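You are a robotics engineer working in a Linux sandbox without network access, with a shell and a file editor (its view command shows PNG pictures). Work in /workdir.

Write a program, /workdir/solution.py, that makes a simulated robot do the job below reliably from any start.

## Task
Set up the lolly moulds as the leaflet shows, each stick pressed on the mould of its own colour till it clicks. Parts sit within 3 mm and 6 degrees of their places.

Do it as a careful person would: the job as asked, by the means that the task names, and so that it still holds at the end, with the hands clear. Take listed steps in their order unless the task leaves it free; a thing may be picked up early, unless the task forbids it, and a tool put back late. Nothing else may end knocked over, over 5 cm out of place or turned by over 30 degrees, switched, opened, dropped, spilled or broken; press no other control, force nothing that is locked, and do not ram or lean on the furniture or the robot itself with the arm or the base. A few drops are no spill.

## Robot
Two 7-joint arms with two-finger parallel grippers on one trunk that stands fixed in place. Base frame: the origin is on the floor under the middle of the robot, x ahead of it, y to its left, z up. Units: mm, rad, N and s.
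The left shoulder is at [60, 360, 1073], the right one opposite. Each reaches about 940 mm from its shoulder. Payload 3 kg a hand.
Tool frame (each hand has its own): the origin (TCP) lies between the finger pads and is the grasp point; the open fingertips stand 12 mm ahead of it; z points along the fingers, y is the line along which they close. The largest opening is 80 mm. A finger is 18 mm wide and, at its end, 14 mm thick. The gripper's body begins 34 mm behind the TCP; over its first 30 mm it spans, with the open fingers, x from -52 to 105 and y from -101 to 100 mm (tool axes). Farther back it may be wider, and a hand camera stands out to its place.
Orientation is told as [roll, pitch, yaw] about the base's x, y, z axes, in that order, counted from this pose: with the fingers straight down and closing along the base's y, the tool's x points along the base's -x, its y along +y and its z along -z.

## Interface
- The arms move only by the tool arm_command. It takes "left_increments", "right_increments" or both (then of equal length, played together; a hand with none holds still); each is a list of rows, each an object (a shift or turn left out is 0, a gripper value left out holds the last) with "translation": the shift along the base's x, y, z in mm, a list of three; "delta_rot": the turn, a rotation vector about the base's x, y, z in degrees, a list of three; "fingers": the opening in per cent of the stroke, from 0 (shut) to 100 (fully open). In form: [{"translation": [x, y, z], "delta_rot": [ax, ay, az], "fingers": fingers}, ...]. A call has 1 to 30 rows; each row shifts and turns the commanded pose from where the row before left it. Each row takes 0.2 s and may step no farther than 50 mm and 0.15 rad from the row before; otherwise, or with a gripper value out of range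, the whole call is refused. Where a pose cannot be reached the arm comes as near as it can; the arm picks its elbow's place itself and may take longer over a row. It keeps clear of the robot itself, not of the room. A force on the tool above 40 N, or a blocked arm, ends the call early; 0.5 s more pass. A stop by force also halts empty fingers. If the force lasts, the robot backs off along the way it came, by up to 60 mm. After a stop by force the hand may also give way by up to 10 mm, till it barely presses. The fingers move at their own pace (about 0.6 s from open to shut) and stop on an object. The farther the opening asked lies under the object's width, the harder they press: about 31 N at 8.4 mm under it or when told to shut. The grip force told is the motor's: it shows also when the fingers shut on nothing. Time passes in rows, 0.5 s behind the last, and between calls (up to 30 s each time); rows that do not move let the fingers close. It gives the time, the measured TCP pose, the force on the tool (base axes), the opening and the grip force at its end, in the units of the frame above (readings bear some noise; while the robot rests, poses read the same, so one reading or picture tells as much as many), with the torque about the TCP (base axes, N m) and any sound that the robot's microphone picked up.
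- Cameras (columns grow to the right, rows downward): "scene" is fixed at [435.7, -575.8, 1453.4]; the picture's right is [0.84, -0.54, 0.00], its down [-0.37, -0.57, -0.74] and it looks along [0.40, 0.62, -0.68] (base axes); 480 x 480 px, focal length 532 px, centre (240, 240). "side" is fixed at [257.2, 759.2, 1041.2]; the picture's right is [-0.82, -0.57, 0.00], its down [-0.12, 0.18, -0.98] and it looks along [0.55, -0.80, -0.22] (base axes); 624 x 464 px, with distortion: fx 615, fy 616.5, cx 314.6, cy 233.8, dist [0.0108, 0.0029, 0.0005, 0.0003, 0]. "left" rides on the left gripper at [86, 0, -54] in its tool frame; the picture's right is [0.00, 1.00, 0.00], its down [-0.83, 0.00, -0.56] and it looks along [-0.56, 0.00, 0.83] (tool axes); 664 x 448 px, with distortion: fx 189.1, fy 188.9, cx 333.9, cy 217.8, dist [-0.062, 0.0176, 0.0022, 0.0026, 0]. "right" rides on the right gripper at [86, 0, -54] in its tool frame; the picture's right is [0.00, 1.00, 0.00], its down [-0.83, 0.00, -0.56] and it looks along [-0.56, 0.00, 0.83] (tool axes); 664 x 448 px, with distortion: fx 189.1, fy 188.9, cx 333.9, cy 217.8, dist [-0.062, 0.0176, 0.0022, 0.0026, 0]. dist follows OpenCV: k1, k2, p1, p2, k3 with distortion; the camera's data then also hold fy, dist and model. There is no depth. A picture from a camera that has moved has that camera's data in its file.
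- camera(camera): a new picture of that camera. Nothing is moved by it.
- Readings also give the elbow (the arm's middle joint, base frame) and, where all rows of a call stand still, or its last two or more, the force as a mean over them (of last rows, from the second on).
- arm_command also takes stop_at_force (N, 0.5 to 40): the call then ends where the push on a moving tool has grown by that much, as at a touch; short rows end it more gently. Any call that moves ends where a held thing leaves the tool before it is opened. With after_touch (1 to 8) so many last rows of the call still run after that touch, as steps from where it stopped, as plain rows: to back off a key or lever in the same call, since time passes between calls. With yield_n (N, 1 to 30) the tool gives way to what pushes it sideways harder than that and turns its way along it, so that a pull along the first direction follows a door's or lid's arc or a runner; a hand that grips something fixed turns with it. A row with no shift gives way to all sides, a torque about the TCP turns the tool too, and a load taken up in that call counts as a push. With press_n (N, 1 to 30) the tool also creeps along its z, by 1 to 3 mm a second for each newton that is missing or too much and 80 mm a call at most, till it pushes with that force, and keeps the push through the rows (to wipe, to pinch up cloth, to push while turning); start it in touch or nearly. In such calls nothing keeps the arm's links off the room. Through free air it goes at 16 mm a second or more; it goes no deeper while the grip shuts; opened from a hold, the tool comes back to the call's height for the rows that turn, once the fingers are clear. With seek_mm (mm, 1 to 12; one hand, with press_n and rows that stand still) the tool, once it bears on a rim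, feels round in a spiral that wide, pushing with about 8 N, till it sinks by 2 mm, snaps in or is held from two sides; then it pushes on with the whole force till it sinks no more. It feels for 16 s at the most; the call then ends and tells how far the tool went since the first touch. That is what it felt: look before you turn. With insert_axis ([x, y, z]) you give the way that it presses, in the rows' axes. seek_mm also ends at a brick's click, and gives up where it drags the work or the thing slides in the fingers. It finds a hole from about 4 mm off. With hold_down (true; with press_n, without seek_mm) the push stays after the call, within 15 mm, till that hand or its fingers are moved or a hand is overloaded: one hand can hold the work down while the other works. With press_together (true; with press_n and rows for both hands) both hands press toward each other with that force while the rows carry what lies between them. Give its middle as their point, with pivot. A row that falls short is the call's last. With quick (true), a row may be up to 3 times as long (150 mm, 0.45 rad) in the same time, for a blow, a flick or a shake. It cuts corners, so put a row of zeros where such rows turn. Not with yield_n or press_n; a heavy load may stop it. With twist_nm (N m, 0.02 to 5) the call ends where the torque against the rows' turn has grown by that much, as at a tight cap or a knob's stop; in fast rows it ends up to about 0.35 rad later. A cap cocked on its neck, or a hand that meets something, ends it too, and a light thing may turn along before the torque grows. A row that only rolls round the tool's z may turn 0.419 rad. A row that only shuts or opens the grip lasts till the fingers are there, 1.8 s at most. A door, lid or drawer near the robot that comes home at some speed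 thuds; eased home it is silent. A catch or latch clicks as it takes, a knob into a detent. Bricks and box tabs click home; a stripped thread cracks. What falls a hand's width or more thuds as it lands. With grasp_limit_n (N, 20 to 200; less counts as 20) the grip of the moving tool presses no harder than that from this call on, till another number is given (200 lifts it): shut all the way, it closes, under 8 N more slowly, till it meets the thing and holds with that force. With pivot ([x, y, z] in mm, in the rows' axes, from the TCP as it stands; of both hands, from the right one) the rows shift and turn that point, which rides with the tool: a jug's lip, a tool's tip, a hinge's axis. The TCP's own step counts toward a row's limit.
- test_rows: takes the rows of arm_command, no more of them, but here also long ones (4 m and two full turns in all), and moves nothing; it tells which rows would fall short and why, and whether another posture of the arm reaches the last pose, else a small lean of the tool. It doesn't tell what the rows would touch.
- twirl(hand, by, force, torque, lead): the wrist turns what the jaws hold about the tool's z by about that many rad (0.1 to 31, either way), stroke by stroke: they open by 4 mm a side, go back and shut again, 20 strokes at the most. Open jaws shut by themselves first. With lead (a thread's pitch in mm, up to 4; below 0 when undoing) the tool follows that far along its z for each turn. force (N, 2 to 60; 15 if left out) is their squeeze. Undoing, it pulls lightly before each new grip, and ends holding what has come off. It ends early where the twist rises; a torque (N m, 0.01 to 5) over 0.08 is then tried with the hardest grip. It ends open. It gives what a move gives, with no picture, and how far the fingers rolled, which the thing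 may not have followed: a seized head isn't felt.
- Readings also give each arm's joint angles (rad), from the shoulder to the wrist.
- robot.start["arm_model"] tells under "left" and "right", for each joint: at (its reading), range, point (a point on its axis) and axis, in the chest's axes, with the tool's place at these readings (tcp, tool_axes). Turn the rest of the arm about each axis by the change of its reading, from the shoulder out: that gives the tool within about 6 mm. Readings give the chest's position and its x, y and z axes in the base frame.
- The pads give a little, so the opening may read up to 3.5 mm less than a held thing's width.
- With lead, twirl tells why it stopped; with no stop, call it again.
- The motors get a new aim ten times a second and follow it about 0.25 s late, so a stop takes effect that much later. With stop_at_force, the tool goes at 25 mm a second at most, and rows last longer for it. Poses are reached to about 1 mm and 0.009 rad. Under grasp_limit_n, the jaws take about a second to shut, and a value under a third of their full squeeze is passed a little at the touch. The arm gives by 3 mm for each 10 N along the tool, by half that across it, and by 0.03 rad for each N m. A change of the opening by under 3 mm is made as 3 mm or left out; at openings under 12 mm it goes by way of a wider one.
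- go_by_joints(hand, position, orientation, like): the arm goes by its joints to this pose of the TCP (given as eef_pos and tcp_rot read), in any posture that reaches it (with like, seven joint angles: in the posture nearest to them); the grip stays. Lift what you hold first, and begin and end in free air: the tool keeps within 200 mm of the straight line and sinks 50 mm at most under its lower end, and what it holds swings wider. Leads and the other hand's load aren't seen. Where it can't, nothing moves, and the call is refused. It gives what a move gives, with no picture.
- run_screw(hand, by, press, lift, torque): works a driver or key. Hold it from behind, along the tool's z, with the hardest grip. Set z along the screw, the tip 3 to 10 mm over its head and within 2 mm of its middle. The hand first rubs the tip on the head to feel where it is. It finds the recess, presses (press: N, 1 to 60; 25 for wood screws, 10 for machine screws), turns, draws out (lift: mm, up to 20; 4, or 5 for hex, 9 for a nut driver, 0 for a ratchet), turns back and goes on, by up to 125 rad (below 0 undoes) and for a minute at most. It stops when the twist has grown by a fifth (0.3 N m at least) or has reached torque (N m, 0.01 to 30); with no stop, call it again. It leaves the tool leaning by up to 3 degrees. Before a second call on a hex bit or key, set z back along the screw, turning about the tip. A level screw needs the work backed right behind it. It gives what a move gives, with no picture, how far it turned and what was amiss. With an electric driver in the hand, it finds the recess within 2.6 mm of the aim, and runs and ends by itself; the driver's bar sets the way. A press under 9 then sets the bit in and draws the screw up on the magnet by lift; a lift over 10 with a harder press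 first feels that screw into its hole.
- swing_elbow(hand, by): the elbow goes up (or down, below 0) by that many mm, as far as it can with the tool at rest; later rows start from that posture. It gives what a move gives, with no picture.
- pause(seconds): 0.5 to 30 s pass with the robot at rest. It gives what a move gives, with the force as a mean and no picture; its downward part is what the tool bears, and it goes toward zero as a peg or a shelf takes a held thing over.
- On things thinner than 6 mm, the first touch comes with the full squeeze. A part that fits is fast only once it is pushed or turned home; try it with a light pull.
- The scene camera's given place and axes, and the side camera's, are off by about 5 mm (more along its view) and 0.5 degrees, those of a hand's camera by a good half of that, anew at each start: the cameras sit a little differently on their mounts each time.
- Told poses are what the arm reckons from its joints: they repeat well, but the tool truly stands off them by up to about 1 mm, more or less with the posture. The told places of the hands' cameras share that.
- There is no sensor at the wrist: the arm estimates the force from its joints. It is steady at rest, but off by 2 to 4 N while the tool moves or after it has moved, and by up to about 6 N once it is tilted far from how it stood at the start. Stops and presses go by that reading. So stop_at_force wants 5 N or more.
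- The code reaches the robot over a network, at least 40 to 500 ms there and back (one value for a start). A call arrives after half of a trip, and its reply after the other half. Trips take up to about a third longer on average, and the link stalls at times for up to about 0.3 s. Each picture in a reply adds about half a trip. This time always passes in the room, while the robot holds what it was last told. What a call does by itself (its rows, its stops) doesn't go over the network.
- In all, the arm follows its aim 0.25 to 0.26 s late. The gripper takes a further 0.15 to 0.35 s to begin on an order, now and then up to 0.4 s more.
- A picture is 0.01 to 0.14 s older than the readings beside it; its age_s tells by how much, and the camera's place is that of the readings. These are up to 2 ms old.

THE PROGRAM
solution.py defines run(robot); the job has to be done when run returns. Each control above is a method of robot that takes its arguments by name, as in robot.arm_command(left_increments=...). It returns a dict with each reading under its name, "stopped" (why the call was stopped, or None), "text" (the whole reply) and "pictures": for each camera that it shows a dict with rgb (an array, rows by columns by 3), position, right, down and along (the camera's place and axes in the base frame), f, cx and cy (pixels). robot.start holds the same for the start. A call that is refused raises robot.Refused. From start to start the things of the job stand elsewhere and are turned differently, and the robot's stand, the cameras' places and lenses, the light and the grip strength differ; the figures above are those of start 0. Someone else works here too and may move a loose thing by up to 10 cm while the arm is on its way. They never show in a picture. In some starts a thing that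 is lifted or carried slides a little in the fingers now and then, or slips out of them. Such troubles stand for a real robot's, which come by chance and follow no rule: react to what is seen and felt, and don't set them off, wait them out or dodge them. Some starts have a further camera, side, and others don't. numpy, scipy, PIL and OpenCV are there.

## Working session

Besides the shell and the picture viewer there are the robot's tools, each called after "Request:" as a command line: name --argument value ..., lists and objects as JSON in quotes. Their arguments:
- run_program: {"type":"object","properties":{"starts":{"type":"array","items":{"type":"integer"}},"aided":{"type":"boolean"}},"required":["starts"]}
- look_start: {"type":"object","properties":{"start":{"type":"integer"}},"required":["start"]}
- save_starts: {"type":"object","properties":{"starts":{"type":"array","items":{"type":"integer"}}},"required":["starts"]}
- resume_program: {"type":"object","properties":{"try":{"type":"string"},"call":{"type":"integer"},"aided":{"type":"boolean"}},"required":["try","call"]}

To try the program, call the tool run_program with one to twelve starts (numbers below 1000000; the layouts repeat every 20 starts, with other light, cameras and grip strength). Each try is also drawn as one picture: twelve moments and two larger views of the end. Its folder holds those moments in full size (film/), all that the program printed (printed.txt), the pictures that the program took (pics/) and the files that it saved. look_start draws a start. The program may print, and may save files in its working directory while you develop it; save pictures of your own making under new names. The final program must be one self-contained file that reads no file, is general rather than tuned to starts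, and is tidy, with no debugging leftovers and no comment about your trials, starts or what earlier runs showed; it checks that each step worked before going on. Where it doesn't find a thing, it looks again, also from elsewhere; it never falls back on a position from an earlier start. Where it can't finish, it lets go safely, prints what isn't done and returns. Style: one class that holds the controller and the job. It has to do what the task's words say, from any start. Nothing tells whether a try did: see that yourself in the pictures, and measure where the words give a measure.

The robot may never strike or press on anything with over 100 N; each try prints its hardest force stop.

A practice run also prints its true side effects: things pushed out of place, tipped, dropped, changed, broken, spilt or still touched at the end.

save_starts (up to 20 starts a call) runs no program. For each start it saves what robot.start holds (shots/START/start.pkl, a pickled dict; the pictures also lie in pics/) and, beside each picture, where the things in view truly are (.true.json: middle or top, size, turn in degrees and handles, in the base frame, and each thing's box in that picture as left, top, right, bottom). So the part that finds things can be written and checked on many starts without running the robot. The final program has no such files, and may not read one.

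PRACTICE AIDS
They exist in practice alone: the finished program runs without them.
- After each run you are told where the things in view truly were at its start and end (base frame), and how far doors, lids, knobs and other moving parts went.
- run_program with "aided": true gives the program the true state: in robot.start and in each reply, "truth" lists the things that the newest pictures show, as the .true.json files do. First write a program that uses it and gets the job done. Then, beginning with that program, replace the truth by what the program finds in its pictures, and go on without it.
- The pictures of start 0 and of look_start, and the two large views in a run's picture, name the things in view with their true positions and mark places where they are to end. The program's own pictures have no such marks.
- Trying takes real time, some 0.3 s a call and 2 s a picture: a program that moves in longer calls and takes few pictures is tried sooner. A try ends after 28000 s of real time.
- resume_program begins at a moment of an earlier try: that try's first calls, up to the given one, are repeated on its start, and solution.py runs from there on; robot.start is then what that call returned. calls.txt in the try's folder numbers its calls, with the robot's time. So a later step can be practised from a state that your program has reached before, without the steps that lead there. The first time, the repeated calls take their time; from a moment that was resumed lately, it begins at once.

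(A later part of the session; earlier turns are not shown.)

Request:
run_program --starts '[1,2,3,4,5,6,7,8,9,10,11,12]' --aided true

```text
start 1: the program ran to its end; ended at 341 s after 272 calls; force stops 0; side effects: none; picture: runs/007_start1/film.png
truly, at the start (base frame, mm): holed lolly plate middle [685.0, 313.0, 744.0], turned -90.0 degrees; red lolly mould middle [867.0, 363.0, 763.0], turned -90.0 degrees; yellow lolly mould middle [867.0, 223.0, 763.0], turned -90.0 degrees; green lolly mould middle [797.0, 363.0, 763.0], turned -90.0 degrees; blue lolly mould middle [867.0, 293.0, 763.0], turned -90.0 degrees; orange lolly mould middle [797.0, 293.0, 763.0], turned -90.0 degrees; purple lolly mould middle [797.0, 223.0, 763.0], turned -90.0 degrees; red lolly stick middle [796.0, -247.0, 775.0], turned -90.0 degrees; yellow lolly stick middle [714.0, -319.0, 775.0], turned -90.0 degrees; green lolly stick middle [796.0, -319.0, 775.0], turned -90.0 degrees; blue lolly stick middle [714.0, -175.0, 775.0], turned -90.0 degrees; orange lolly stick middle [796.0, -175.0, 775.0], turned -90.0 degrees; purple lolly stick middle [714.0, -247.0, 775.0], turned -90.0 degrees; lolly board middle [755.0, 43.0, 750.0], turned -90.0 degrees; lolly stand middle [777.0, 33.0, 755.0], turned -90.0 degrees
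truly, at the end (base frame, mm): holed lolly plate middle [786.0, 34.0, 780.0], turned -90.0 degrees; red lolly mould middle [749.0, 97.0, 771.0], turned -109.0 degrees; yellow lolly mould middle [748.0, 33.0, 771.0], turned -105.0 degrees; green lolly mould middle [749.0, -29.0, 771.0], turned -121.0 degrees; blue lolly mould middle [821.0, 95.0, 771.0], turned -103.0 degrees; orange lolly mould middle [822.0, 34.0, 771.0], turned -107.0 degrees; purple lolly mould middle [822.0, -30.0, 771.0], turned -105.0 degrees; red lolly stick middle [749.0, 97.0, 799.0], turned -72.0 degrees; yellow lolly stick middle [748.0, 33.0, 799.0], turned -65.0 degrees; green lolly stick middle [749.0, -29.0, 800.0], turned -72.0 degrees; blue lolly stick middle [821.0, 95.0, 800.0], turned -66.0 degrees; orange lolly stick middle [822.0, 34.0, 799.0], turned -78.0 degrees; purple lolly stick middle [822.0, -30.0, 800.0], turned -80.0 degrees
ap [-1.0, -1.4, 8.2] [2.3 1.9 0.2]
r go [749.  33. 823.] err [1.8 1.8 0.4] [ 0.2  -0.35 -0.1 ] F [0.8, -0.6, 3.2] q4 1.407 t 311.2 w 17.8 43.5
r grip 36 -> 35.8 0.1 F [-1.5, -2.1, 3.9] t 312.4
r go [749.  33. 893.] err [ 0.7  1.3 -1.4] [ 0.03 -0.05 -0.1 ] F [1.3, -0.6, 0.9] q4 1.449 t 313.5 w 35.8 0.1
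   pic 69 placed yellow lolly stick [748.0, 33.0, 799.0] -65.0 0 [762.0, 837.0]
== red lolly stick
r go [749.  33. 893.] err [ 0.9  1.7 -0.5] [ 0.09 -0.15 -0.22] F [0.8, -1.3, 1.6] q4 1.447 t 314.5 w 35.8 0.1
r go [ 776. -247.  880.] err [ 1.8  1.8 -0.6] [ 0.4  -0.17 -0.24] F [-0.7, -0.9, 1.5] q4 1.792 t 316.7 w 35.8 0.0
r go [ 776. -247.  869.] err [ 1.7  1.2 -0.5] [ 0.29 -0.13 -0.22] F [0.0, -1.7, 1.4] q4 1.789 t 317.5 w 35.8 0.1
   pic 70 pre red lolly stick [796.0, -247.0, 775.0] -90.0 0 [738.0, 813.0]
r go [ 796. -247.  829.] err [ 1.2  2.7 -0.5] [ 0.29 -0.13 -0.22] F [-1.0, -1.2, 3.3] q4 1.676 t 319.5 w 35.8 0.0
r go [ 796. -247.  799.] err [1.9 1.7 0.1] [ 0.18 -0.15 -0.26] F [0.2, -3.2, 3.1] q4 1.648 t 322.1 w 35.8 0.0
   pic 71 at red lolly stick [797.0, -247.0, 775.0] -90.0 0 [738.0, 813.0]
r grip 0 -> 17.4 43.1 F [2.1, -2.5, 7.6] t 323.5
r go [ 796. -247.  909.] err [ 1.3  1.7 -0.9] [ 0.22 -0.03 -0.24] F [2.5, -2.6, 0.4] q4 1.705 t 325.1 w 17.4 43.3
   pic 72 held red lolly stick [797.0, -245.0, 884.0] -96.0 0 [846.0, 921.0]
r go [749.  96. 909.] err [ 2.1  1.7 -0.7] [ 0.15 -0.04 -0.25] F [1.0, -0.9, 0.9] q4 1.22 t 327.8 w 17.4 42.9
r go [749.  96. 878.] err [ 1.5  1.5 -0.4] [ 0.25  0.1  -0.3 ] F [0.3, -3.4, 0.7] q4 1.216 t 328.9 w 17.4 43.0
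   pic 73 over red lolly stick [750.0, 98.0, 853.0] -72.0 0 [815.0, 890.0]
r go [749.  96. 843.] err [1.8 1.3 0.3] [ 0.25  0.1  -0.3 ] F [1.5, -2.5, 3.0] q4 1.192 t 331.1 w 17.4 43.4
r go [749.  96. 825.] err [2.  1.4 3.7] [ 0.32  0.   -0.3 ] F [0.6, -3.4, 8.3] q4 1.176 t 332.9 w 17.4 42.9
   TEXT ['heard: snap']
r go [749.  96. 819.] err [2.2 1.6 5. ] [ 0.32  0.   -0.3 ] F [-1.1, -3.4, 10.3] q4 1.169 t 333.9 w 17.4 42.8
PRESS snap [-1.1, -3.4, 10.3] [2.2 1.6 1. ]
r go [749.  96. 823.] err [1.7 1.3 1.2] [ 0.4  -0.22 -0.32] F [1.5, -0.3, 4.8] q4 1.18 t 334.7 w 17.4 42.3
r grip 36 -> 36.2 0.1 F [0.3, -2.3, 4.3] t 336.0
r go [749.  96. 893.] err [ 1.6  0.7 -0.3] [ 0.2  -0.01 -0.34] F [2.1, -1.9, 0.5] q4 1.223 t 337.1 w 36.4 0.0
   pic 74 placed red lolly stick [749.0, 97.0, 799.0] -72.0 0 [762.0, 837.0]
r go [ 520. -306. 1050.] err [ 2.3  2.9 -0.8] [ 0.22  0.   -0.24] F [0.9, -1.4, 0.6] q4 2.621 t 341.3 w 36.4 0.2

start 2: the program ran to its end; ended at 304 s after 270 calls; force stops 0; side effects: none; picture: runs/007_start2/film.png
truly, at the start (base frame, mm): holed lolly plate middle [685.0, 313.0, 744.0], turned -90.0 degrees; red lolly mould middle [867.0, 363.0, 763.0], turned -90.0 degrees; yellow lolly mould middle [867.0, 223.0, 763.0], turned -90.0 degrees; green lolly mould middle [797.0, 363.0, 763.0], turned -90.0 degrees; blue lolly mould middle [867.0, 293.0, 763.0], turned -90.0 degrees; orange lolly mould middle [797.0, 293.0, 763.0], turned -90.0 degrees; purple lolly mould middle [797.0, 223.0, 763.0], turned -90.0 degrees; red lolly stick middle [796.0, -247.0, 775.0], turned -90.0 degrees; yellow lolly stick middle [714.0, -319.0, 775.0], turned -90.0 degrees; green lolly stick middle [796.0, -319.0, 775.0], turned -90.0 degrees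; blue lolly stick middle [714.0, -175.0, 775.0], turned -90.0 degrees; orange lolly stick middle [796.0, -175.0, 775.0], turned -90.0 degrees; purple lolly stick middle [714.0, -247.0, 775.0], turned -90.0 degrees; lolly board middle [755.0, 43.0, 750.0], turned -90.0 degrees; lolly stand middle [777.0, 33.0, 755.0], turned -90.0 degrees
truly, at the end (base frame, mm): holed lolly plate middle [785.0, 34.0, 780.0], turned -90.0 degrees; red lolly mould middle [750.0, 96.0, 771.0], turned -111.0 degrees; yellow lolly mould middle [749.0, 32.0, 771.0], turned -105.0 degrees; green lolly mould middle [749.0, -29.0, 771.0], turned -118.0 degrees; blue lolly mould middle [821.0, 95.0, 771.0], turned -104.0 degrees; orange lolly mould middle [821.0, 34.0, 771.0], turned -107.0 degrees; purple lolly mould middle [820.0, -30.0, 771.0], turned -106.0 degrees; red lolly stick middle [750.0, 96.0, 800.0], turned -67.0 degrees; yellow lolly stick middle [801.0, -112.0, 753.0], turned 139.0 degrees; green lolly stick middle [749.0, -29.0, 799.0], turned -68.0 degrees; blue lolly stick middle [821.0, 95.0, 800.0], turned -65.0 degrees; orange lolly stick middle [821.0, 34.0, 799.0], turned -78.0 degrees; purple lolly stick middle [820.0, -30.0, 799.0], turned -81.0 degrees
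7 -0.01] F [1.1, 0.2, -1.1] q4 1.524 t 279.7 w 79.4 0.0
   pic 70 lost yellow lolly stick [801.0, -112.0, 753.0] 139.0 115 [710.0, 796.0]
   pic 71 lost yellow lolly stick [801.0, -112.0, 753.0] 139.0 115 [710.0, 796.0]
EVENT lies {'name': 'yellow lolly stick', 'centre': [801.0, -112.0, 753.0], 'size': [43.0, 43.0, 75.0], 'yaw': 139.0, 'tilt': 115, 'foot_top_z': [710.0, 796.0]}
== red lolly stick
r go [709.  73. 938.] err [ 1.1 -0.3 -0.2] [ 0.04 -0.23  0.15] F [1.2, 0.4, -0.1] q4 1.524 t 280.6 w 79.4 0.0
r go [ 776. -247.  880.] err [ 0.6 -0.4  0. ] [0.25 0.15 0.06] F [0.8, 1.2, -0.3] q4 1.796 t 282.9 w 36.2 0.1
r go [ 776. -247.  869.] err [ 0.8 -0.4  0.3] [ 0.09  0.13 -0.  ] F [1.0, 1.2, 0.3] q4 1.791 t 283.7 w 36.2 0.2
   pic 72 pre red lolly stick [796.0, -247.0, 775.0] -90.0 0 [738.0, 813.0]
r go [ 796. -247.  829.] err [ 0.6 -1.1  1.4] [ 0.09  0.13 -0.  ] F [0.0, 1.6, 0.7] q4 1.677 t 284.7 w 36.2 0.1
r go [ 796. -247.  799.] err [ 0.7 -0.3  0.7] [ 0.09  0.13 -0.  ] F [0.5, 0.4, 0.9] q4 1.653 t 286.5 w 36.2 0.1
   pic 73 at red lolly stick [796.0, -247.0, 775.0] -90.0 0 [738.0, 813.0]
r grip 0 -> 17.8 32.1 F [0.6, 0.6, 0.9] t 287.7
r go [ 796. -247.  909.] err [ 0.9 -0.7  0.2] [ 0.08  0.18 -0.  ] F [0.7, -0.2, -0.7] q4 1.705 t 289.2 w 17.8 32.3
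   pic 74 held red lolly stick [797.0, -247.0, 885.0] -90.0 0 [848.0, 923.0]
r go [749.  96. 909.] err [ 1.  -1.1  0.5] [ 0.29  0.05 -0.07] F [1.5, -0.2, -0.1] q4 1.239 t 291.8 w 17.8 32.1
r go [749.  96. 878.] err [ 1.  -0.4  1.6] [ 0.15 -0.04 -0.13] F [0.6, 0.7, -0.3] q4 1.229 t 292.7 w 17.6 31.8
   pic 75 over red lolly stick [750.0, 96.0, 855.0] -66.0 0 [818.0, 893.0]
r go [749.  96. 843.] err [ 0.9 -0.6  1.7] [ 0.15 -0.04 -0.07] F [0.2, -0.6, 2.9] q4 1.208 t 294.7 w 17.6 31.5
r go [749.  96. 825.] err [ 1.7 -0.6  4.9] [ 0.25 -0.18 -0.07] F [0.4, 2.0, 7.7] q4 1.194 t 296.5 w 17.6 32.4
   TEXT ['heard: snap']
r go [749.  96. 819.] err [ 1.6 -0.9  5.3] [ 0.29 -0.15 -0.11] F [0.3, 0.8, 6.6] q4 1.189 t 297.4 w 17.6 31.7
PRESS snap [0.3, 0.8, 6.6] [ 1.6 -0.9  1.3]
r go [749.  96. 823.] err [ 1.1 -0.9  1.3] [ 0.13 -0.19 -0.12] F [1.5, 0.8, 2.6] q4 1.19 t 298.2 w 17.6 32.5
r grip 36 -> 35.6 0.0 F [1.0, 0.8, 0.6] t 299.3
r go [749.  96. 893.] err [ 0.9 -0.6  0.5] [ 0.15 -0.04 -0.07] F [1.0, 0.3, -0.3] q4 1.236 t 300.3 w 35.6 0.1
   pic 76 placed red lolly stick [750.0, 96.0, 800.0] -67.0 0 [762.0, 837.0]
r go [ 520. -306. 1050.] err [ 0.6 -0.9  0.4] [ 0.    0.12 -0.02] F [1.4, 1.6, 0.6] q4 2.628 t 303.6 w 35.6 0.0

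start 3: the program ran to its end; ended at 323 s after 272 calls; force stops 0; side effects: none; picture: runs/007_start3/film.png
truly, at the start (base frame, mm): holed lolly plate middle [685.0, 313.0, 744.0], turned -90.0 degrees; red lolly mould middle [867.0, 363.0, 763.0], turned -90.0 degrees; yellow lolly mould middle [867.0, 223.0, 763.0], turned -90.0 degrees; green lolly mould middle [797.0, 363.0, 763.0], turned -90.0 degrees; blue lolly mould middle [867.0, 293.0, 763.0], turned -90.0 degrees; orange lolly mould middle [797.0, 293.0, 763.0], turned -90.0 degrees; purple lolly mould middle [797.0, 223.0, 763.0], turned -90.0 degrees; red lolly stick middle [796.0, -247.0, 775.0], turned -90.0 degrees; yellow lolly stick middle [714.0, -319.0, 775.0], turned -90.0 degrees; green lolly stick middle [796.0, -319.0, 775.0], turned -90.0 degrees; blue lolly stick middle [714.0, -175.0, 775.0], turned -90.0 degrees; orange lolly stick middle [796.0, -175.0, 775.0], turned -90.0 degrees; purple lolly stick middle [714.0, -247.0, 775.0], turned -90.0 degrees; lolly board middle [755.0, 43.0, 750.0], turned -90.0 degrees; lolly stand middle [777.0, 33.0, 755.0], turned -90.0 degrees
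truly, at the end (base frame, mm): holed lolly plate middle [785.0, 33.0, 780.0], turned -90.0 degrees; red lolly mould middle [748.0, 97.0, 771.0], turned -111.0 degrees; yellow lolly mould middle [749.0, 34.0, 771.0], turned -105.0 degrees; green lolly mould middle [750.0, -29.0, 771.0], turned -120.0 degrees; blue lolly mould middle [821.0, 95.0, 771.0], turned -106.0 degrees; orange lolly mould middle [822.0, 33.0, 771.0], turned -108.0 degrees; purple lolly mould middle [820.0, -30.0, 771.0], turned -106.0 degrees; red lolly stick middle [748.0, 97.0, 799.0], turned -68.0 degrees; yellow lolly stick middle [749.0, 34.0, 799.0], turned -64.0 degrees; green lolly stick middle [750.0, -29.0, 799.0], turned -68.0 degrees; blue lolly stick middle [821.0, 95.0, 799.0], turned -70.0 degrees; orange lolly stick middle [822.0, 33.0, 799.0], turned -78.0 degrees; purple lolly stick middle [820.0, -30.0, 799.0], turned -78.0 degrees
snap [-1.1, -1.3, 7.5] [ 1.3  1.8 -0.2]
r go [749.  33. 823.] err [ 0.9  1.5 -0.2] [-0.13 -0.21 -0.02] F [1.1, -0.5, 1.9] q4 1.407 t 295.4 w 18.0 43.2
r grip 36 -> 35.6 0.0 F [0.9, 0.5, 2.1] t 296.6
r go [749.  33. 893.] err [ 0.5  1.4 -1.4] [-0.16  0.17 -0.01] F [-0.2, 0.9, -0.5] q4 1.443 t 297.6 w 36.0 0.0
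   pic 69 placed yellow lolly stick [749.0, 34.0, 799.0] -64.0 0 [762.0, 837.0]
== red lolly stick
r go [749.  33. 893.] err [ 0.8  1.5 -0.9] [-0.06  0.1   0.01] F [-0.8, 0.5, -0.1] q4 1.442 t 298.6 w 36.0 0.0
r go [ 776. -247.  880.] err [ 0.7  1.5 -0.1] [-0.04  0.28  0.19] F [0.6, 2.6, 0.2] q4 1.791 t 300.7 w 36.0 0.1
r go [ 776. -247.  869.] err [ 0.6  1.4 -0.1] [-0.2   0.26  0.12] F [1.2, 1.3, 0.6] q4 1.787 t 301.5 w 36.0 0.2
   pic 70 pre red lolly stick [796.0, -247.0, 775.0] -90.0 0 [738.0, 813.0]
r go [ 796. -247.  829.] err [1.7 1.  0.4] [-0.2   0.26  0.12] F [0.4, 1.1, 2.6] q4 1.669 t 302.7 w 36.0 0.0
r go [ 796. -247.  799.] err [ 1.1  1.8 -0.4] [-0.1   0.27  0.16] F [2.5, 1.6, 1.3] q4 1.648 t 304.4 w 36.0 0.6
   pic 71 at red lolly stick [796.0, -247.0, 775.0] -90.0 0 [738.0, 813.0]
r grip 0 -> 17.6 43.2 F [2.1, 1.3, 0.3] t 305.8
r go [ 796. -247.  909.] err [ 0.8  0.9 -0.5] [-0.11  0.39  0.16] F [-0.3, -0.8, -1.4] q4 1.702 t 307.4 w 17.6 43.3
   pic 72 held red lolly stick [797.0, -246.0, 885.0] -90.0 0 [848.0, 923.0]
r go [749.  96. 909.] err [ 1.   0.6 -1.3] [ 0.03 -0.05 -0.  ] F [2.9, 1.4, 0.9] q4 1.229 t 310.1 w 17.6 43.3
r go [749.  96. 878.] err [ 0.9  1.1 -0.5] [ 0.03 -0.05 -0.  ] F [1.5, 1.6, 0.3] q4 1.222 t 311.1 w 17.6 43.2
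   pic 73 over red lolly stick [750.0, 97.0, 854.0] -65.0 0 [816.0, 892.0]
r go [749.  96. 843.] err [ 0.8  1.4 -0.9] [ 0.03 -0.05 -0.  ] F [-0.5, 0.9, -1.3] q4 1.197 t 313.2 w 17.6 43.0
r go [749.  96. 825.] err [1.  1.6 0.8] [ 0.1  -0.14 -0.  ] F [0.9, 1.0, 4.1] q4 1.182 t 315.1 w 17.6 43.1
   TEXT ['heard: snap']
r go [749.  96. 819.] err [1.6 1.6 4. ] [ 0.18 -0.09  0.04] F [0.2, 1.3, 7.8] q4 1.175 t 316.2 w 17.6 43.0
PRESS snap [0.2, 1.3, 7.8] [1.6 1.6 0. ]
r go [749.  96. 823.] err [ 1.3  1.2 -0.2] [ 0.03 -0.05 -0.  ] F [1.3, 1.5, 4.8] q4 1.178 t 317.0 w 17.6 42.8
r grip 36 -> 35.6 0.1 F [1.6, 1.7, 3.9] t 318.1
r go [749.  96. 893.] err [ 1.1  1.2 -1.6] [-0.01  0.2  -0.02] F [2.1, 0.1, 0.7] q4 1.218 t 319.1 w 35.6 0.0
   pic 74 placed red lolly stick [748.0, 97.0, 799.0] -68.0 0 [762.0, 837.0]
r go [ 520. -306. 1050.] err [ 2.2  1.7 -0.5] [-0.    0.    0.02] F [1.6, 0.4, -0.5] q4 2.625 t 323.2 w 35.6 0.1

start 4: the program ran to its end; ended at 71 s after 46 calls; force stops 0; side effects: none; picture: runs/007_start4/film.png
truly, at the start (base frame, mm): holed lolly plate middle [685.0, 313.0, 744.0], turned -90.0 degrees; red lolly mould middle [867.0, 363.0, 763.0], turned -90.0 degrees; yellow lolly mould middle [867.0, 223.0, 763.0], turned -90.0 degrees; green lolly mould middle [797.0, 363.0, 763.0], turned -90.0 degrees; blue lolly mould middle [867.0, 293.0, 763.0], turned -90.0 degrees; orange lolly mould middle [797.0, 293.0, 763.0], turned -90.0 degrees; purple lolly mould middle [797.0, 223.0, 763.0], turned -90.0 degrees; red lolly stick middle [796.0, -247.0, 775.0], turned -90.0 degrees; yellow lolly stick middle [714.0, -319.0, 775.0], turned -90.0 degrees; green lolly stick middle [796.0, -319.0, 775.0], turned -90.0 degrees; blue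 lolly stick middle [714.0, -175.0, 775.0], turned -90.0 degrees; orange lolly stick middle [796.0, -175.0, 775.0], turned -90.0 degrees; purple lolly stick middle [714.0, -247.0, 775.0], turned -90.0 degrees
truly, at the end (base frame, mm): holed lolly plate middle [685.0, 36.0, 773.0], turned -90.0 degrees; red lolly mould middle [867.0, 363.0, 763.0], turned -90.0 degrees; yellow lolly mould middle [867.0, 223.0, 763.0], turned -90.0 degrees; green lolly mould middle [797.0, 363.0, 763.0], turned -90.0 degrees; blue lolly mould middle [867.0, 293.0, 763.0], turned -90.0 degrees; orange lolly mould middle [797.0, 293.0, 763.0], turned -90.0 degrees; purple lolly mould middle [797.0, 223.0, 763.0], turned -90.0 degrees; red lolly stick middle [796.0, -247.0, 775.0], turned -90.0 degrees; yellow lolly stick middle [714.0, -319.0, 775.0], turned -90.0 degrees; green lolly stick middle [796.0, -319.0, 775.0], turned -90.0 degrees; blue lolly stick middle [714.0, -175.0, 775.0], turned -90.0 degrees; orange lolly stick middle [796.0, -175.0, 775.0], turned -90.0 degrees; purple lolly stick middle [714.0, -247.0, 775.0], turned -90.0 degrees; lolly stand middle [777.0, 33.0, 755.0], turned -90.0 degrees; lolly board middle [755.0, 43.0, 750.0], turned -90.0 degrees; lolly mould leaflet middle [1112.0, -18.0, 853.0], turned -100.0 degrees
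9, -1.2] q4 1.765 t 42.8 w 80.1 0.0
r go [ 880. -100.  930.] err [-0.2  1.4 -0.7] [-0.01  0.12  0.02] F [0.2, 0.3, -0.6] q4 1.368 t 45.7 w 80.1 0.0
r go [ 520. -300. 1050.] err [-0.8  0.8 -1.1] [ 0.27 -0.4   0.19] F [0.2, -0.4, -0.3] q4 2.62 t 49.3 w 80.1 0.1
l go [ 520.  300. 1050.] err [-0.1 -0.9 -0.2] [ 0.   -0.17  0.02] F [0.1, -0.3, 0.5] q4 2.635 t 50.3 w 80.1 0.0
l go [665. 313. 880.] err [ 0.6 -0.6  0.3] [ 0.11  0.28 -0.16] F [0.2, -0.9, 0.2] q4 2.264 t 52.3 w 66.1 0.0
l go [665.  313.  820.5] err [ 0.8 -0.9  0.4] [ 0.11  0.17 -0.16] F [-0.7, -1.9, 0.3] q4 2.234 t 53.5 w 66.1 0.1
   pic 10 pre holed lolly plate [685.0, 313.0, 744.0] -90.0 0 [730.0, 758.0]
l go [685.  313.  780.5] err [ 0.3 -0.9 -0.7] [ 0.11  0.28 -0.16] F [-1.2, -0.3, -0.1] q4 2.124 t 55.1 w 66.1 0.1
l go [685.  313.  750.5] err [ 0.5 -0.9  0.1] [ 0.11  0.17 -0.16] F [-0.7, -0.1, -0.2] q4 2.091 t 57.2 w 66.1 0.1
   pic 11 at holed lolly plate [685.0, 313.0, 744.0] -90.0 0 [730.0, 758.0]
l grip 0 -> 50.1 23.7 F [-0.6, -0.3, -0.7] t 59.6
l go [685.  313.  835.5] err [ 0.1 -1.2 -1. ] [ 0.16  0.28 -0.14] F [-0.6, 0.1, -2.8] q4 2.175 t 61.2 w 50.1 24.4
   pic 12 held holed lolly plate [685.0, 311.0, 829.0] -90.0 0 [814.0, 843.0]
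   TEXT ['stopped in row 8 (left hand): the held thing left the tool; the commanded pose is now the measured one']
l go [700.   33.  835.5] err [-0.6 -1.2 -0.7] [-0.   -0.17 -0.03] F [-0.4, -0.7, -0.5] q4 1.775 t 64.2 w 38.9 0.0
l go [785.   33.  815.5] err [-0.8 -1.1 -0.9] [-0.   -0.12 -0.03] F [0.0, -0.7, -0.7] q4 1.361 t 66.0 w 0.0 19.4
   pic 13 over holed lolly plate [685.0, 36.0, 773.0] -90.0 27 [730.0, 816.0]
EVENT slid over holed lolly plate [-99.2   4.1 -35.1] {'name': 'holed lolly plate', 'centre': [685.0, 36.0, 773.0], 'size': [224.0, 134.0, 28.0], 'yaw': -90.0, 'tilt': 27, 'foot_top_z': [730.0, 816.0]} w 0.0 t 66.0
EVENT lost holed lolly plate
l go [765.   33.  845.5] err [-0.7 -1.5 -0.9] [ 0.11 -0.17  0.01] F [0.1, -0.1, -0.2] q4 1.492 t 67.9 w 79.8 0.0
   pic 14 lost holed lolly plate [685.0, 36.0, 773.0] -90.0 27 [730.0, 816.0]
l go [745.   73.  875.5] err [-1.2 -1.2 -1.5] [-0.   -0.17 -0.09] F [0.0, -0.3, -0.3] q4 1.695 t 69.7 w 79.8 0.1
   pic 15 lost holed lolly plate [685.0, 36.0, 773.0] -90.0 27 [730.0, 816.0]
   pic 16 lost holed lolly plate [685.0, 36.0, 773.0] -90.0 27 [730.0, 816.0]
EVENT lies {'name': 'holed lolly plate', 'centre': [685.0, 36.0, 773.0], 'size': [224.0, 134.0, 28.0], 'yaw': -90.0, 'tilt': 27, 'foot_top_z': [730.0, 816.0]}

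start 5: the program ran to its end; ended at 375 s after 272 calls; force stops 0; side effects: none; picture: runs/007_start5/film.png
truly, at the start (base frame, mm): holed lolly plate middle [685.0, 313.0, 744.0], turned -90.0 degrees; red lolly mould middle [867.0, 363.0, 763.0], turned -90.0 degrees; yellow lolly mould middle [867.0, 223.0, 763.0], turned -90.0 degrees; green lolly mould middle [797.0, 363.0, 763.0], turned -90.0 degrees; blue lolly mould middle [867.0, 293.0, 763.0], turned -90.0 degrees; orange lolly mould middle [797.0, 293.0, 763.0], turned -90.0 degrees; purple lolly mould middle [797.0, 223.0, 763.0], turned -90.0 degrees; red lolly stick middle [796.0, -247.0, 775.0], turned -90.0 degrees; yellow lolly stick middle [714.0, -319.0, 775.0], turned -90.0 degrees; green lolly stick middle [796.0, -319.0, 775.0], turned -90.0 degrees; blue lolly stick middle [714.0, -175.0, 775.0], turned -90.0 degrees; orange lolly stick middle [796.0, -175.0, 775.0], turned -90.0 degrees; purple lolly stick middle [714.0, -247.0, 775.0], turned -90.0 degrees; lolly board middle [755.0, 43.0, 750.0], turned -90.0 degrees; lolly stand middle [777.0, 33.0, 755.0], turned -90.0 degrees
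truly, at the end (base frame, mm): holed lolly plate middle [785.0, 33.0, 780.0], turned -90.0 degrees; red lolly mould middle [749.0, 96.0, 771.0], turned -112.0 degrees; yellow lolly mould middle [748.0, 33.0, 771.0], turned -106.0 degrees; green lolly mould middle [749.0, -30.0, 771.0], turned -120.0 degrees; blue lolly mould middle [820.0, 96.0, 771.0], turned -105.0 degrees; orange lolly mould middle [822.0, 32.0, 771.0], turned -107.0 degrees; purple lolly mould middle [822.0, -31.0, 771.0], turned -106.0 degrees; red lolly stick middle [749.0, 96.0, 799.0], turned -70.0 degrees; yellow lolly stick middle [748.0, 33.0, 800.0], turned -65.0 degrees; green lolly stick middle [749.0, -30.0, 800.0], turned -68.0 degrees; blue lolly stick middle [820.0, 96.0, 799.0], turned -69.0 degrees; orange lolly stick middle [822.0, 32.0, 799.0], turned -77.0 degrees; purple lolly stick middle [822.0, -31.0, 800.0], turned -78.0 degrees
27.2
PRESS snap [-0.3, -0.8, 6.3] [ 1.1  1.1 -0.3]
r go [749.  33. 823.] err [0.2 0.7 0.1] [ 0.21 -0.15  0.11] F [0.5, -0.8, -0.2] q4 1.415 t 341.1 w 17.9 26.8
r grip 36 -> 35.9 0.0 F [0.3, -1.0, -1.3] t 342.4
r go [749.  33. 893.] err [ 1.1  0.1 -0.5] [ 0.2  -0.02  0.13] F [0.6, -1.3, -2.5] q4 1.45 t 343.6 w 35.9 0.0
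   pic 69 placed yellow lolly stick [748.0, 33.0, 800.0] -65.0 0 [762.0, 837.0]
== red lolly stick
r go [749.  33. 893.] err [ 0.9  0.4 -0.5] [ 0.21 -0.15  0.11] F [0.2, -0.5, -2.3] q4 1.45 t 344.9 w 35.9 0.1
r go [ 776. -247.  880.] err [ 1.2  1.  -0.1] [ 0.   -0.    0.24] F [1.3, 0.6, -1.8] q4 1.794 t 348.0 w 35.9 0.1
r go [ 776. -247.  869.] err [ 0.7  0.2 -0.4] [ 0.   -0.    0.24] F [0.7, 0.8, -1.5] q4 1.792 t 349.8 w 35.9 0.1
   pic 70 pre red lolly stick [796.0, -247.0, 775.0] -90.0 0 [738.0, 813.0]
r go [ 796. -247.  829.] err [1.1 0.7 0.5] [ 0.   -0.    0.24] F [0.7, -0.4, -2.0] q4 1.676 t 351.3 w 35.9 0.0
r go [ 796. -247.  799.] err [0.9 0.4 0. ] [ 0.   -0.    0.24] F [1.1, -0.3, -1.4] q4 1.653 t 353.2 w 35.9 0.0
   pic 71 at red lolly stick [796.0, -247.0, 775.0] -90.0 0 [738.0, 813.0]
r grip 0 -> 17.8 27.6 F [1.4, -0.7, -1.6] t 355.0
r go [ 796. -247.  909.] err [ 0.8  0.7 -0.1] [-0.02  0.11  0.3 ] F [1.1, -0.3, -3.0] q4 1.707 t 356.7 w 17.8 26.8
   pic 72 held red lolly stick [797.0, -246.0, 885.0] -90.0 0 [848.0, 923.0]
r go [749.  96. 909.] err [1.2 0.5 0. ] [ 0.35 -0.05  0.1 ] F [0.6, -0.3, -1.7] q4 1.234 t 359.8 w 17.8 27.0
r go [749.  96. 878.] err [1.  0.4 0.3] [ 0.38 -0.09 -0.01] F [1.4, 0.1, -1.6] q4 1.227 t 361.1 w 17.8 26.9
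   pic 73 over red lolly stick [750.0, 96.0, 854.0] -66.0 0 [817.0, 892.0]
r go [749.  96. 843.] err [0.3 1.2 1.1] [0.13 0.09 0.18] F [1.3, 0.8, -0.1] q4 1.203 t 363.6 w 17.5 26.9
r go [749.  96. 825.] err [0.9 1.  3.6] [ 0.15 -0.04  0.15] F [0.2, 0.6, 6.3] q4 1.185 t 365.5 w 17.5 26.9
   TEXT ['heard: snap']
r go [749.  96. 819.] err [0.8 1.1 4.1] [-0.02 -0.16  0.07] F [1.7, -0.4, 6.1] q4 1.18 t 366.7 w 17.5 26.8
PRESS snap [1.7, -0.4, 6.1] [0.8 1.1 0.1]
r go [749.  96. 823.] err [0.7 0.9 0.2] [ 0.   -0.    0.05] F [2.0, -1.0, 0.9] q4 1.182 t 367.6 w 17.5 27.1
r grip 36 -> 36.5 0.0 F [2.2, -1.1, -0.7] t 369.0
r go [749.  96. 893.] err [ 1.3 -0.5 -0.5] [-0.06  0.09  0.11] F [1.3, -0.3, -2.5] q4 1.229 t 370.1 w 36.5 0.1
   pic 74 placed red lolly stick [749.0, 96.0, 799.0] -70.0 0 [762.0, 837.0]
r go [ 520. -306. 1050.] err [1.8 0.5 0.3] [0.22 0.12 0.28] F [0.2, 0.5, -1.2] q4 2.625 t 374.6 w 36.5 0.0

start 6: the program ran to its end; ended at 352 s after 271 calls; force stops 0; side effects: none; picture: runs/007_start6/film.png
truly, at the start (base frame, mm): holed lolly plate middle [685.0, 313.0, 744.0], turned -90.0 degrees; red lolly mould middle [867.0, 363.0, 763.0], turned -90.0 degrees; yellow lolly mould middle [867.0, 223.0, 763.0], turned -90.0 degrees; green lolly mould middle [797.0, 363.0, 763.0], turned -90.0 degrees; blue lolly mould middle [867.0, 293.0, 763.0], turned -90.0 degrees; orange lolly mould middle [797.0, 293.0, 763.0], turned -90.0 degrees; purple lolly mould middle [797.0, 223.0, 763.0], turned -90.0 degrees; red lolly stick middle [796.0, -247.0, 775.0], turned -90.0 degrees; yellow lolly stick middle [714.0, -319.0, 775.0], turned -90.0 degrees; green lolly stick middle [796.0, -319.0, 775.0], turned -90.0 degrees; blue lolly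 stick middle [714.0, -175.0, 775.0], turned -90.0 degrees; orange lolly stick middle [796.0, -175.0, 775.0], turned -90.0 degrees; purple lolly stick middle [714.0, -247.0, 775.0], turned -90.0 degrees; lolly board middle [755.0, 43.0, 750.0], turned -90.0 degrees; lolly stand middle [777.0, 33.0, 755.0], turned -90.0 degrees
truly, at the end (base frame, mm): holed lolly plate middle [785.0, 33.0, 780.0], turned -90.0 degrees; red lolly mould middle [749.0, 96.0, 771.0], turned -109.0 degrees; yellow lolly mould middle [749.0, 32.0, 771.0], turned -105.0 degrees; green lolly mould middle [750.0, -30.0, 771.0], turned -120.0 degrees; blue lolly mould middle [820.0, 95.0, 771.0], turned -103.0 degrees; orange lolly mould middle [822.0, 33.0, 771.0], turned -108.0 degrees; purple lolly mould middle [821.0, -30.0, 771.0], turned -106.0 degrees; red lolly stick middle [749.0, 96.0, 799.0], turned -66.0 degrees; yellow lolly stick middle [749.0, 32.0, 799.0], turned -64.0 degrees; green lolly stick middle [750.0, -30.0, 800.0], turned -68.0 degrees; blue lolly stick middle [820.0, 95.0, 799.0], turned -64.0 degrees; orange lolly stick middle [822.0, 33.0, 799.0], turned -78.0 degrees; purple lolly stick middle [821.0, -30.0, 799.0], turned -79.0 degrees
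 t 320.6 w 17.8 38.8
PRESS snap [1.5, -0.7, 8.9] [ 1.1  0.4 -0.5]
r go [749.  33. 823.] err [ 1.   0.4 -0.4] [0.06 0.1  0.17] F [1.3, 0.3, 2.8] q4 1.407 t 321.5 w 17.8 38.8
r grip 36 -> 36.0 0.0 F [1.0, 0.4, 1.8] t 322.8
r go [749.  33. 893.] err [ 0.8  0.9 -0.4] [0.11 0.13 0.19] F [2.1, -0.5, 0.7] q4 1.447 t 323.9 w 36.0 0.0
   pic 69 placed yellow lolly stick [749.0, 32.0, 799.0] -64.0 0 [762.0, 837.0]
== red lolly stick
r go [749.  33. 893.] err [ 0.8  0.8 -0.6] [0.06 0.1  0.17] F [2.1, -0.6, 0.7] q4 1.447 t 325.0 w 36.0 0.1
r go [ 776. -247.  880.] err [1.1 1.7 0.1] [ 0.28 -0.07  0.06] F [1.4, -0.1, 1.2] q4 1.796 t 327.7 w 36.0 0.0
r go [ 776. -247.  869.] err [ 1.4  0.7 -0.6] [ 0.28 -0.07  0.06] F [1.1, 0.7, 2.0] q4 1.791 t 328.6 w 36.0 0.0
   pic 70 pre red lolly stick [796.0, -247.0, 775.0] -90.0 0 [738.0, 813.0]
r go [ 796. -247.  829.] err [ 0.7  1.2 -0.2] [ 0.28 -0.07  0.06] F [-0.5, -0.4, 1.5] q4 1.677 t 330.1 w 36.0 0.2
r go [ 796. -247.  799.] err [ 1.4  0.1 -0.1] [ 0.28 -0.07  0.06] F [0.0, -0.5, 2.9] q4 1.653 t 332.0 w 36.0 0.3
   pic 71 at red lolly stick [796.0, -247.0, 775.0] -90.0 0 [738.0, 813.0]
r grip 0 -> 17.8 38.8 F [-0.8, -0.6, 2.9] t 333.6
r go [ 796. -247.  909.] err [ 0.7  0.2 -0.1] [ 0.18 -0.09  0.14] F [0.4, -0.2, 0.0] q4 1.71 t 335.2 w 17.8 39.4
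   pic 72 held red lolly stick [796.0, -247.0, 885.0] -90.0 0 [848.0, 923.0]
r go [749.  96. 909.] err [ 1.3  0.6 -0.4] [0.03 0.15 0.27] F [1.1, -1.4, 0.3] q4 1.223 t 338.0 w 17.8 39.0
r go [749.  96. 878.] err [1.2 1.  0.1] [0.03 0.15 0.27] F [1.0, -0.6, 0.8] q4 1.216 t 339.1 w 17.8 39.3
   pic 73 over red lolly stick [750.0, 96.0, 854.0] -65.0 0 [816.0, 891.0]
r go [749.  96. 843.] err [1.3 1.3 0.8] [0.03 0.15 0.27] F [-0.5, -0.3, 3.8] q4 1.194 t 341.5 w 17.8 38.8
r go [749.  96. 825.] err [1.5 1.4 3.5] [0.03 0.15 0.27] F [-1.4, -1.9, 8.7] q4 1.178 t 343.4 w 17.8 39.1
   TEXT ['heard: snap']
r go [749.  96. 819.] err [1.7 1.2 4. ] [0.12 0.01 0.21] F [-0.4, -1.4, 8.7] q4 1.175 t 344.5 w 17.8 39.2
PRESS snap [-0.4, -1.4, 8.7] [1.7 1.2 0. ]
r go [749.  96. 823.] err [1.4 0.7 0.1] [ 0.27 -0.03  0.26] F [1.1, 0.3, 4.0] q4 1.182 t 345.4 w 17.8 39.4
r grip 36 -> 35.7 0.1 F [0.7, -0.6, 3.8] t 346.6
r go [749.  96. 893.] err [ 1.2  0.3 -0.7] [ 0.27 -0.03  0.26] F [0.9, -1.4, -0.1] q4 1.227 t 347.9 w 35.7 0.0
   pic 74 placed red lolly stick [749.0, 96.0, 799.0] -66.0 0 [762.0, 837.0]
r go [ 520. -306. 1050.] err [ 1.3  1.6 -1.1] [0.38 0.   0.46] F [1.5, 0.2, 1.5] q4 2.632 t 351.4 w 35.7 0.2

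start 7: the program ran to its end; ended at 344 s after 286 calls; force stops 1, the hardest at 43 N; side effects: none; picture: runs/007_start7/film.png
truly, at the start (base frame, mm): holed lolly plate middle [685.0, 313.0, 744.0], turned -90.0 degrees; red lolly mould middle [867.0, 363.0, 763.0], turned -90.0 degrees; yellow lolly mould middle [867.0, 223.0, 763.0], turned -90.0 degrees; green lolly mould middle [797.0, 363.0, 763.0], turned -90.0 degrees; blue lolly mould middle [867.0, 293.0, 763.0], turned -90.0 degrees; orange lolly mould middle [797.0, 293.0, 763.0], turned -90.0 degrees; purple lolly mould middle [797.0, 223.0, 763.0], turned -90.0 degrees; red lolly stick middle [796.0, -247.0, 775.0], turned -90.0 degrees; yellow lolly stick middle [714.0, -319.0, 775.0], turned -90.0 degrees; green lolly stick middle [796.0, -319.0, 775.0], turned -90.0 degrees; blue lolly stick middle [714.0, -175.0, 775.0], turned -90.0 degrees; orange lolly stick middle [796.0, -175.0, 775.0], turned -90.0 degrees; purple lolly stick middle [714.0, -247.0, 775.0], turned -90.0 degrees
truly, at the end (base frame, mm): holed lolly plate middle [785.0, 34.0, 780.0], turned -90.0 degrees; red lolly mould middle [749.0, 96.0, 771.0], turned -111.0 degrees; yellow lolly mould middle [749.0, 34.0, 771.0], turned -105.0 degrees; green lolly mould middle [749.0, -30.0, 771.0], turned -122.0 degrees; blue lolly mould middle [821.0, 95.0, 771.0], turned -104.0 degrees; orange lolly mould middle [821.0, 34.0, 771.0], turned -108.0 degrees; purple lolly mould middle [821.0, -29.0, 771.0], turned -106.0 degrees; red lolly stick middle [749.0, 96.0, 801.0], turned -92.0 degrees; yellow lolly stick middle [749.0, 34.0, 801.0], turned -69.0 degrees; green lolly stick middle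 [749.0, -30.0, 801.0], turned -69.0 degrees; blue lolly stick middle [821.0, 95.0, 800.0], turned -64.0 degrees; orange lolly stick middle [821.0, 34.0, 799.0], turned -78.0 degrees; purple lolly stick middle [821.0, -29.0, 799.0], turned -80.0 degrees
] q4 1.211 t 326.4 w 14.6 36.0
   pic 73 over red lolly stick [748.0, 97.0, 857.0] -87.0 6 [817.0, 898.0]
EVENT slid over red lolly stick [ -5.5  -5.9 -16.2] {'name': 'red lolly stick', 'centre': [748.0, 97.0, 857.0], 'size': [43.0, 43.0, 75.0], 'yaw': -87.0, 'tilt': 6, 'foot_top_z': [817.0, 898.0]} w 14.6 t 326.4
   TEXT ['stops so far: 1, the hardest at 43 N']
r go [754.5 101.9 894.2] err [ 4.   7.9 18.6] [ 1.93 -0.93  0.06] F [0.0, -2.4, -4.7] q4 1.154 t 327.4 w 14.6 35.9
   TEXT ['stops so far: 1, the hardest at 43 N']
r go [754.5 101.9 859.2] err [ 4.3  7.7 18.3] [ 1.93 -0.93  0.06] F [2.0, -1.4, -3.1] q4 1.14 t 329.4 w 14.6 36.0
   TEXT ['stops so far: 1, the hardest at 43 N']
r go [754.5 101.9 841.2] err [ 4.7  7.7 17.9] [ 1.93 -0.93  0.06] F [-0.5, -3.5, -1.5] q4 1.127 t 331.2 w 14.6 35.6
   TEXT ['stops so far: 1, the hardest at 43 N']
r go [754.5 101.9 835.2] err [ 4.6  7.8 19.1] [ 1.93 -0.93  0.06] F [-1.7, -2.1, -2.5] q4 1.124 t 332.2 w 14.6 35.9
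   TEXT ['stops so far: 1, the hardest at 43 N']
r go [754.5 101.9 829.2] err [ 4.4  7.7 18.2] [ 1.93 -0.93  0.06] F [0.1, -2.8, -2.3] q4 1.119 t 333.2 w 14.6 36.2
   TEXT ['stops so far: 1, the hardest at 43 N']
r go [754.5 101.9 823.2] err [ 4.4  7.6 21.9] [ 2.05 -0.92 -0.  ] F [0.9, -2.5, 2.5] q4 1.117 t 334.3 w 14.6 35.9
   TEXT ['stops so far: 1, the hardest at 43 N']
r go [754.5 101.9 817.2] err [ 5.7  8.9 27.1] [ 2.4  -1.17  0.01] F [-0.3, -1.8, 6.8] q4 1.108 t 335.3 w 14.4 36.4
   TEXT ['stops so far: 1, the hardest at 43 N']
r go [754.5 101.9 811.2] err [ 6.6  9.4 32.6] [ 2.53 -1.36 -0.04] F [2.3, -0.8, 15.1] q4 1.103 t 336.3 w 14.4 35.6
   TEXT ['stops so far: 1, the hardest at 43 N']
r go [754.5 101.9 805.2] err [ 7.6  9.8 38.4] [ 2.55 -1.69  0.  ] F [2.6, -1.2, 23.3] q4 1.096 t 337.4 w 14.4 36.2
PRESS None [2.6, -1.2, 23.3] [7.6 9.8 4.4]
   TEXT ['stops so far: 1, the hardest at 43 N']
r go [754.5 101.9 839.2] err [ 4.   7.1 18.2] [ 1.84 -0.78  0.06] F [0.7, -1.8, -1.6] q4 1.131 t 338.1 w 14.4 36.1
   TEXT ['stops so far: 1, the hardest at 43 N']
r grip 36 -> 36.4 0.1 F [1.9, -3.0, -0.7] t 339.2
   TEXT ['stops so far: 1, the hardest at 43 N']
r go [754.5 101.9 909.2] err [ 4.4  7.5 17.6] [ 1.87 -0.83  0.06] F [2.3, -1.9, -3.0] q4 1.15 t 340.2 w 36.4 0.1
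   pic 74 placed red lolly stick [749.0, 96.0, 801.0] -92.0 0 [764.0, 839.0]
   TEXT ['stops so far: 1, the hardest at 43 N']
r go [ 520. -306. 1050.] err [ 4.5  6.8 17.9] [ 1.33 -1.72  0.02] F [0.1, -2.6, -0.9] q4 2.616 t 343.6 w 36.4 0.1

start 8: the program ran to its end; ended at 258 s after 211 calls; force stops 0; side effects: none; picture: runs/007_start8/film.png
truly, at the start (base frame, mm): holed lolly plate middle [685.0, 313.0, 744.0], turned -90.0 degrees; red lolly mould middle [867.0, 363.0, 763.0], turned -90.0 degrees; yellow lolly mould middle [867.0, 223.0, 763.0], turned -90.0 degrees; green lolly mould middle [797.0, 363.0, 763.0], turned -90.0 degrees; blue lolly mould middle [867.0, 293.0, 763.0], turned -90.0 degrees; orange lolly mould middle [797.0, 293.0, 763.0], turned -90.0 degrees; purple lolly mould middle [797.0, 223.0, 763.0], turned -90.0 degrees; red lolly stick middle [796.0, -247.0, 775.0], turned -90.0 degrees; yellow lolly stick middle [714.0, -319.0, 775.0], turned -90.0 degrees; green lolly stick middle [796.0, -319.0, 775.0], turned -90.0 degrees; blue lolly stick middle [714.0, -175.0, 775.0], turned -90.0 degrees; orange lolly stick middle [796.0, -175.0, 775.0], turned -90.0 degrees; purple lolly stick middle [714.0, -247.0, 775.0], turned -90.0 degrees; lolly board middle [755.0, 43.0, 750.0], turned -90.0 degrees; lolly stand middle [777.0, 33.0, 755.0], turned -90.0 degrees
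truly, at the end (base frame, mm): holed lolly plate middle [786.0, 34.0, 780.0], turned -90.0 degrees; red lolly mould middle [926.0, 359.0, 742.0], turned -101.0 degrees; yellow lolly mould middle [750.0, 33.0, 771.0], turned -105.0 degrees; green lolly mould middle [743.0, 589.0, 737.0], turned 136.0 degrees; blue lolly mould middle [814.0, 316.0, 763.0], turned -54.0 degrees; orange lolly mould middle [822.0, 33.0, 771.0], turned -108.0 degrees; purple lolly mould middle [822.0, -30.0, 771.0], turned -107.0 degrees; red lolly stick middle [796.0, -247.0, 775.0], turned -90.0 degrees; yellow lolly stick middle [750.0, 33.0, 799.0], turned -64.0 degrees; green lolly stick middle [796.0, -319.0, 775.0], turned -90.0 degrees; blue lolly stick middle [714.0, -175.0, 775.0], turned -90.0 degrees; orange lolly stick middle [822.0, 33.0, 799.0], turned -78.0 degrees; purple lolly stick middle [822.0, -30.0, 799.0], turned -80.0 degrees
-0.5, 7.1] [ 1.7  0.1 -0.3]
r go [821.  33. 823.] err [ 1.9  0.1 -0.2] [0.19 0.1  0.08] F [0.0, 0.2, 3.3] q4 0.869 t 227.1 w 17.4 40.3
r grip 36 -> 36.3 0.0 F [0.4, 0.9, 2.1] t 228.4
r go [821.  33. 893.] err [ 1.3 -0.3 -1.4] [0.14 0.07 0.06] F [-0.9, -1.6, -0.6] q4 0.949 t 229.6 w 36.3 0.0
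   pic 59 placed orange lolly stick [822.0, 33.0, 799.0] -78.0 0 [762.0, 837.0]
== yellow lolly stick
r go [821.  33. 893.] err [ 1.2 -0.1 -1.1] [0.14 0.07 0.06] F [-1.5, -1.8, -0.8] q4 0.949 t 230.7 w 36.3 0.1
r go [ 694. -319.  880.] err [ 1.3  1.8 -0.8] [ 0.02 -0.29  0.23] F [0.0, -0.2, -2.1] q4 2.161 t 234.1 w 36.3 0.0
r go [ 694. -319.  869.] err [ 0.9  0.5 -0.6] [-0.03 -0.29  0.21] F [-0.6, 1.4, -1.0] q4 2.159 t 235.8 w 36.3 0.0
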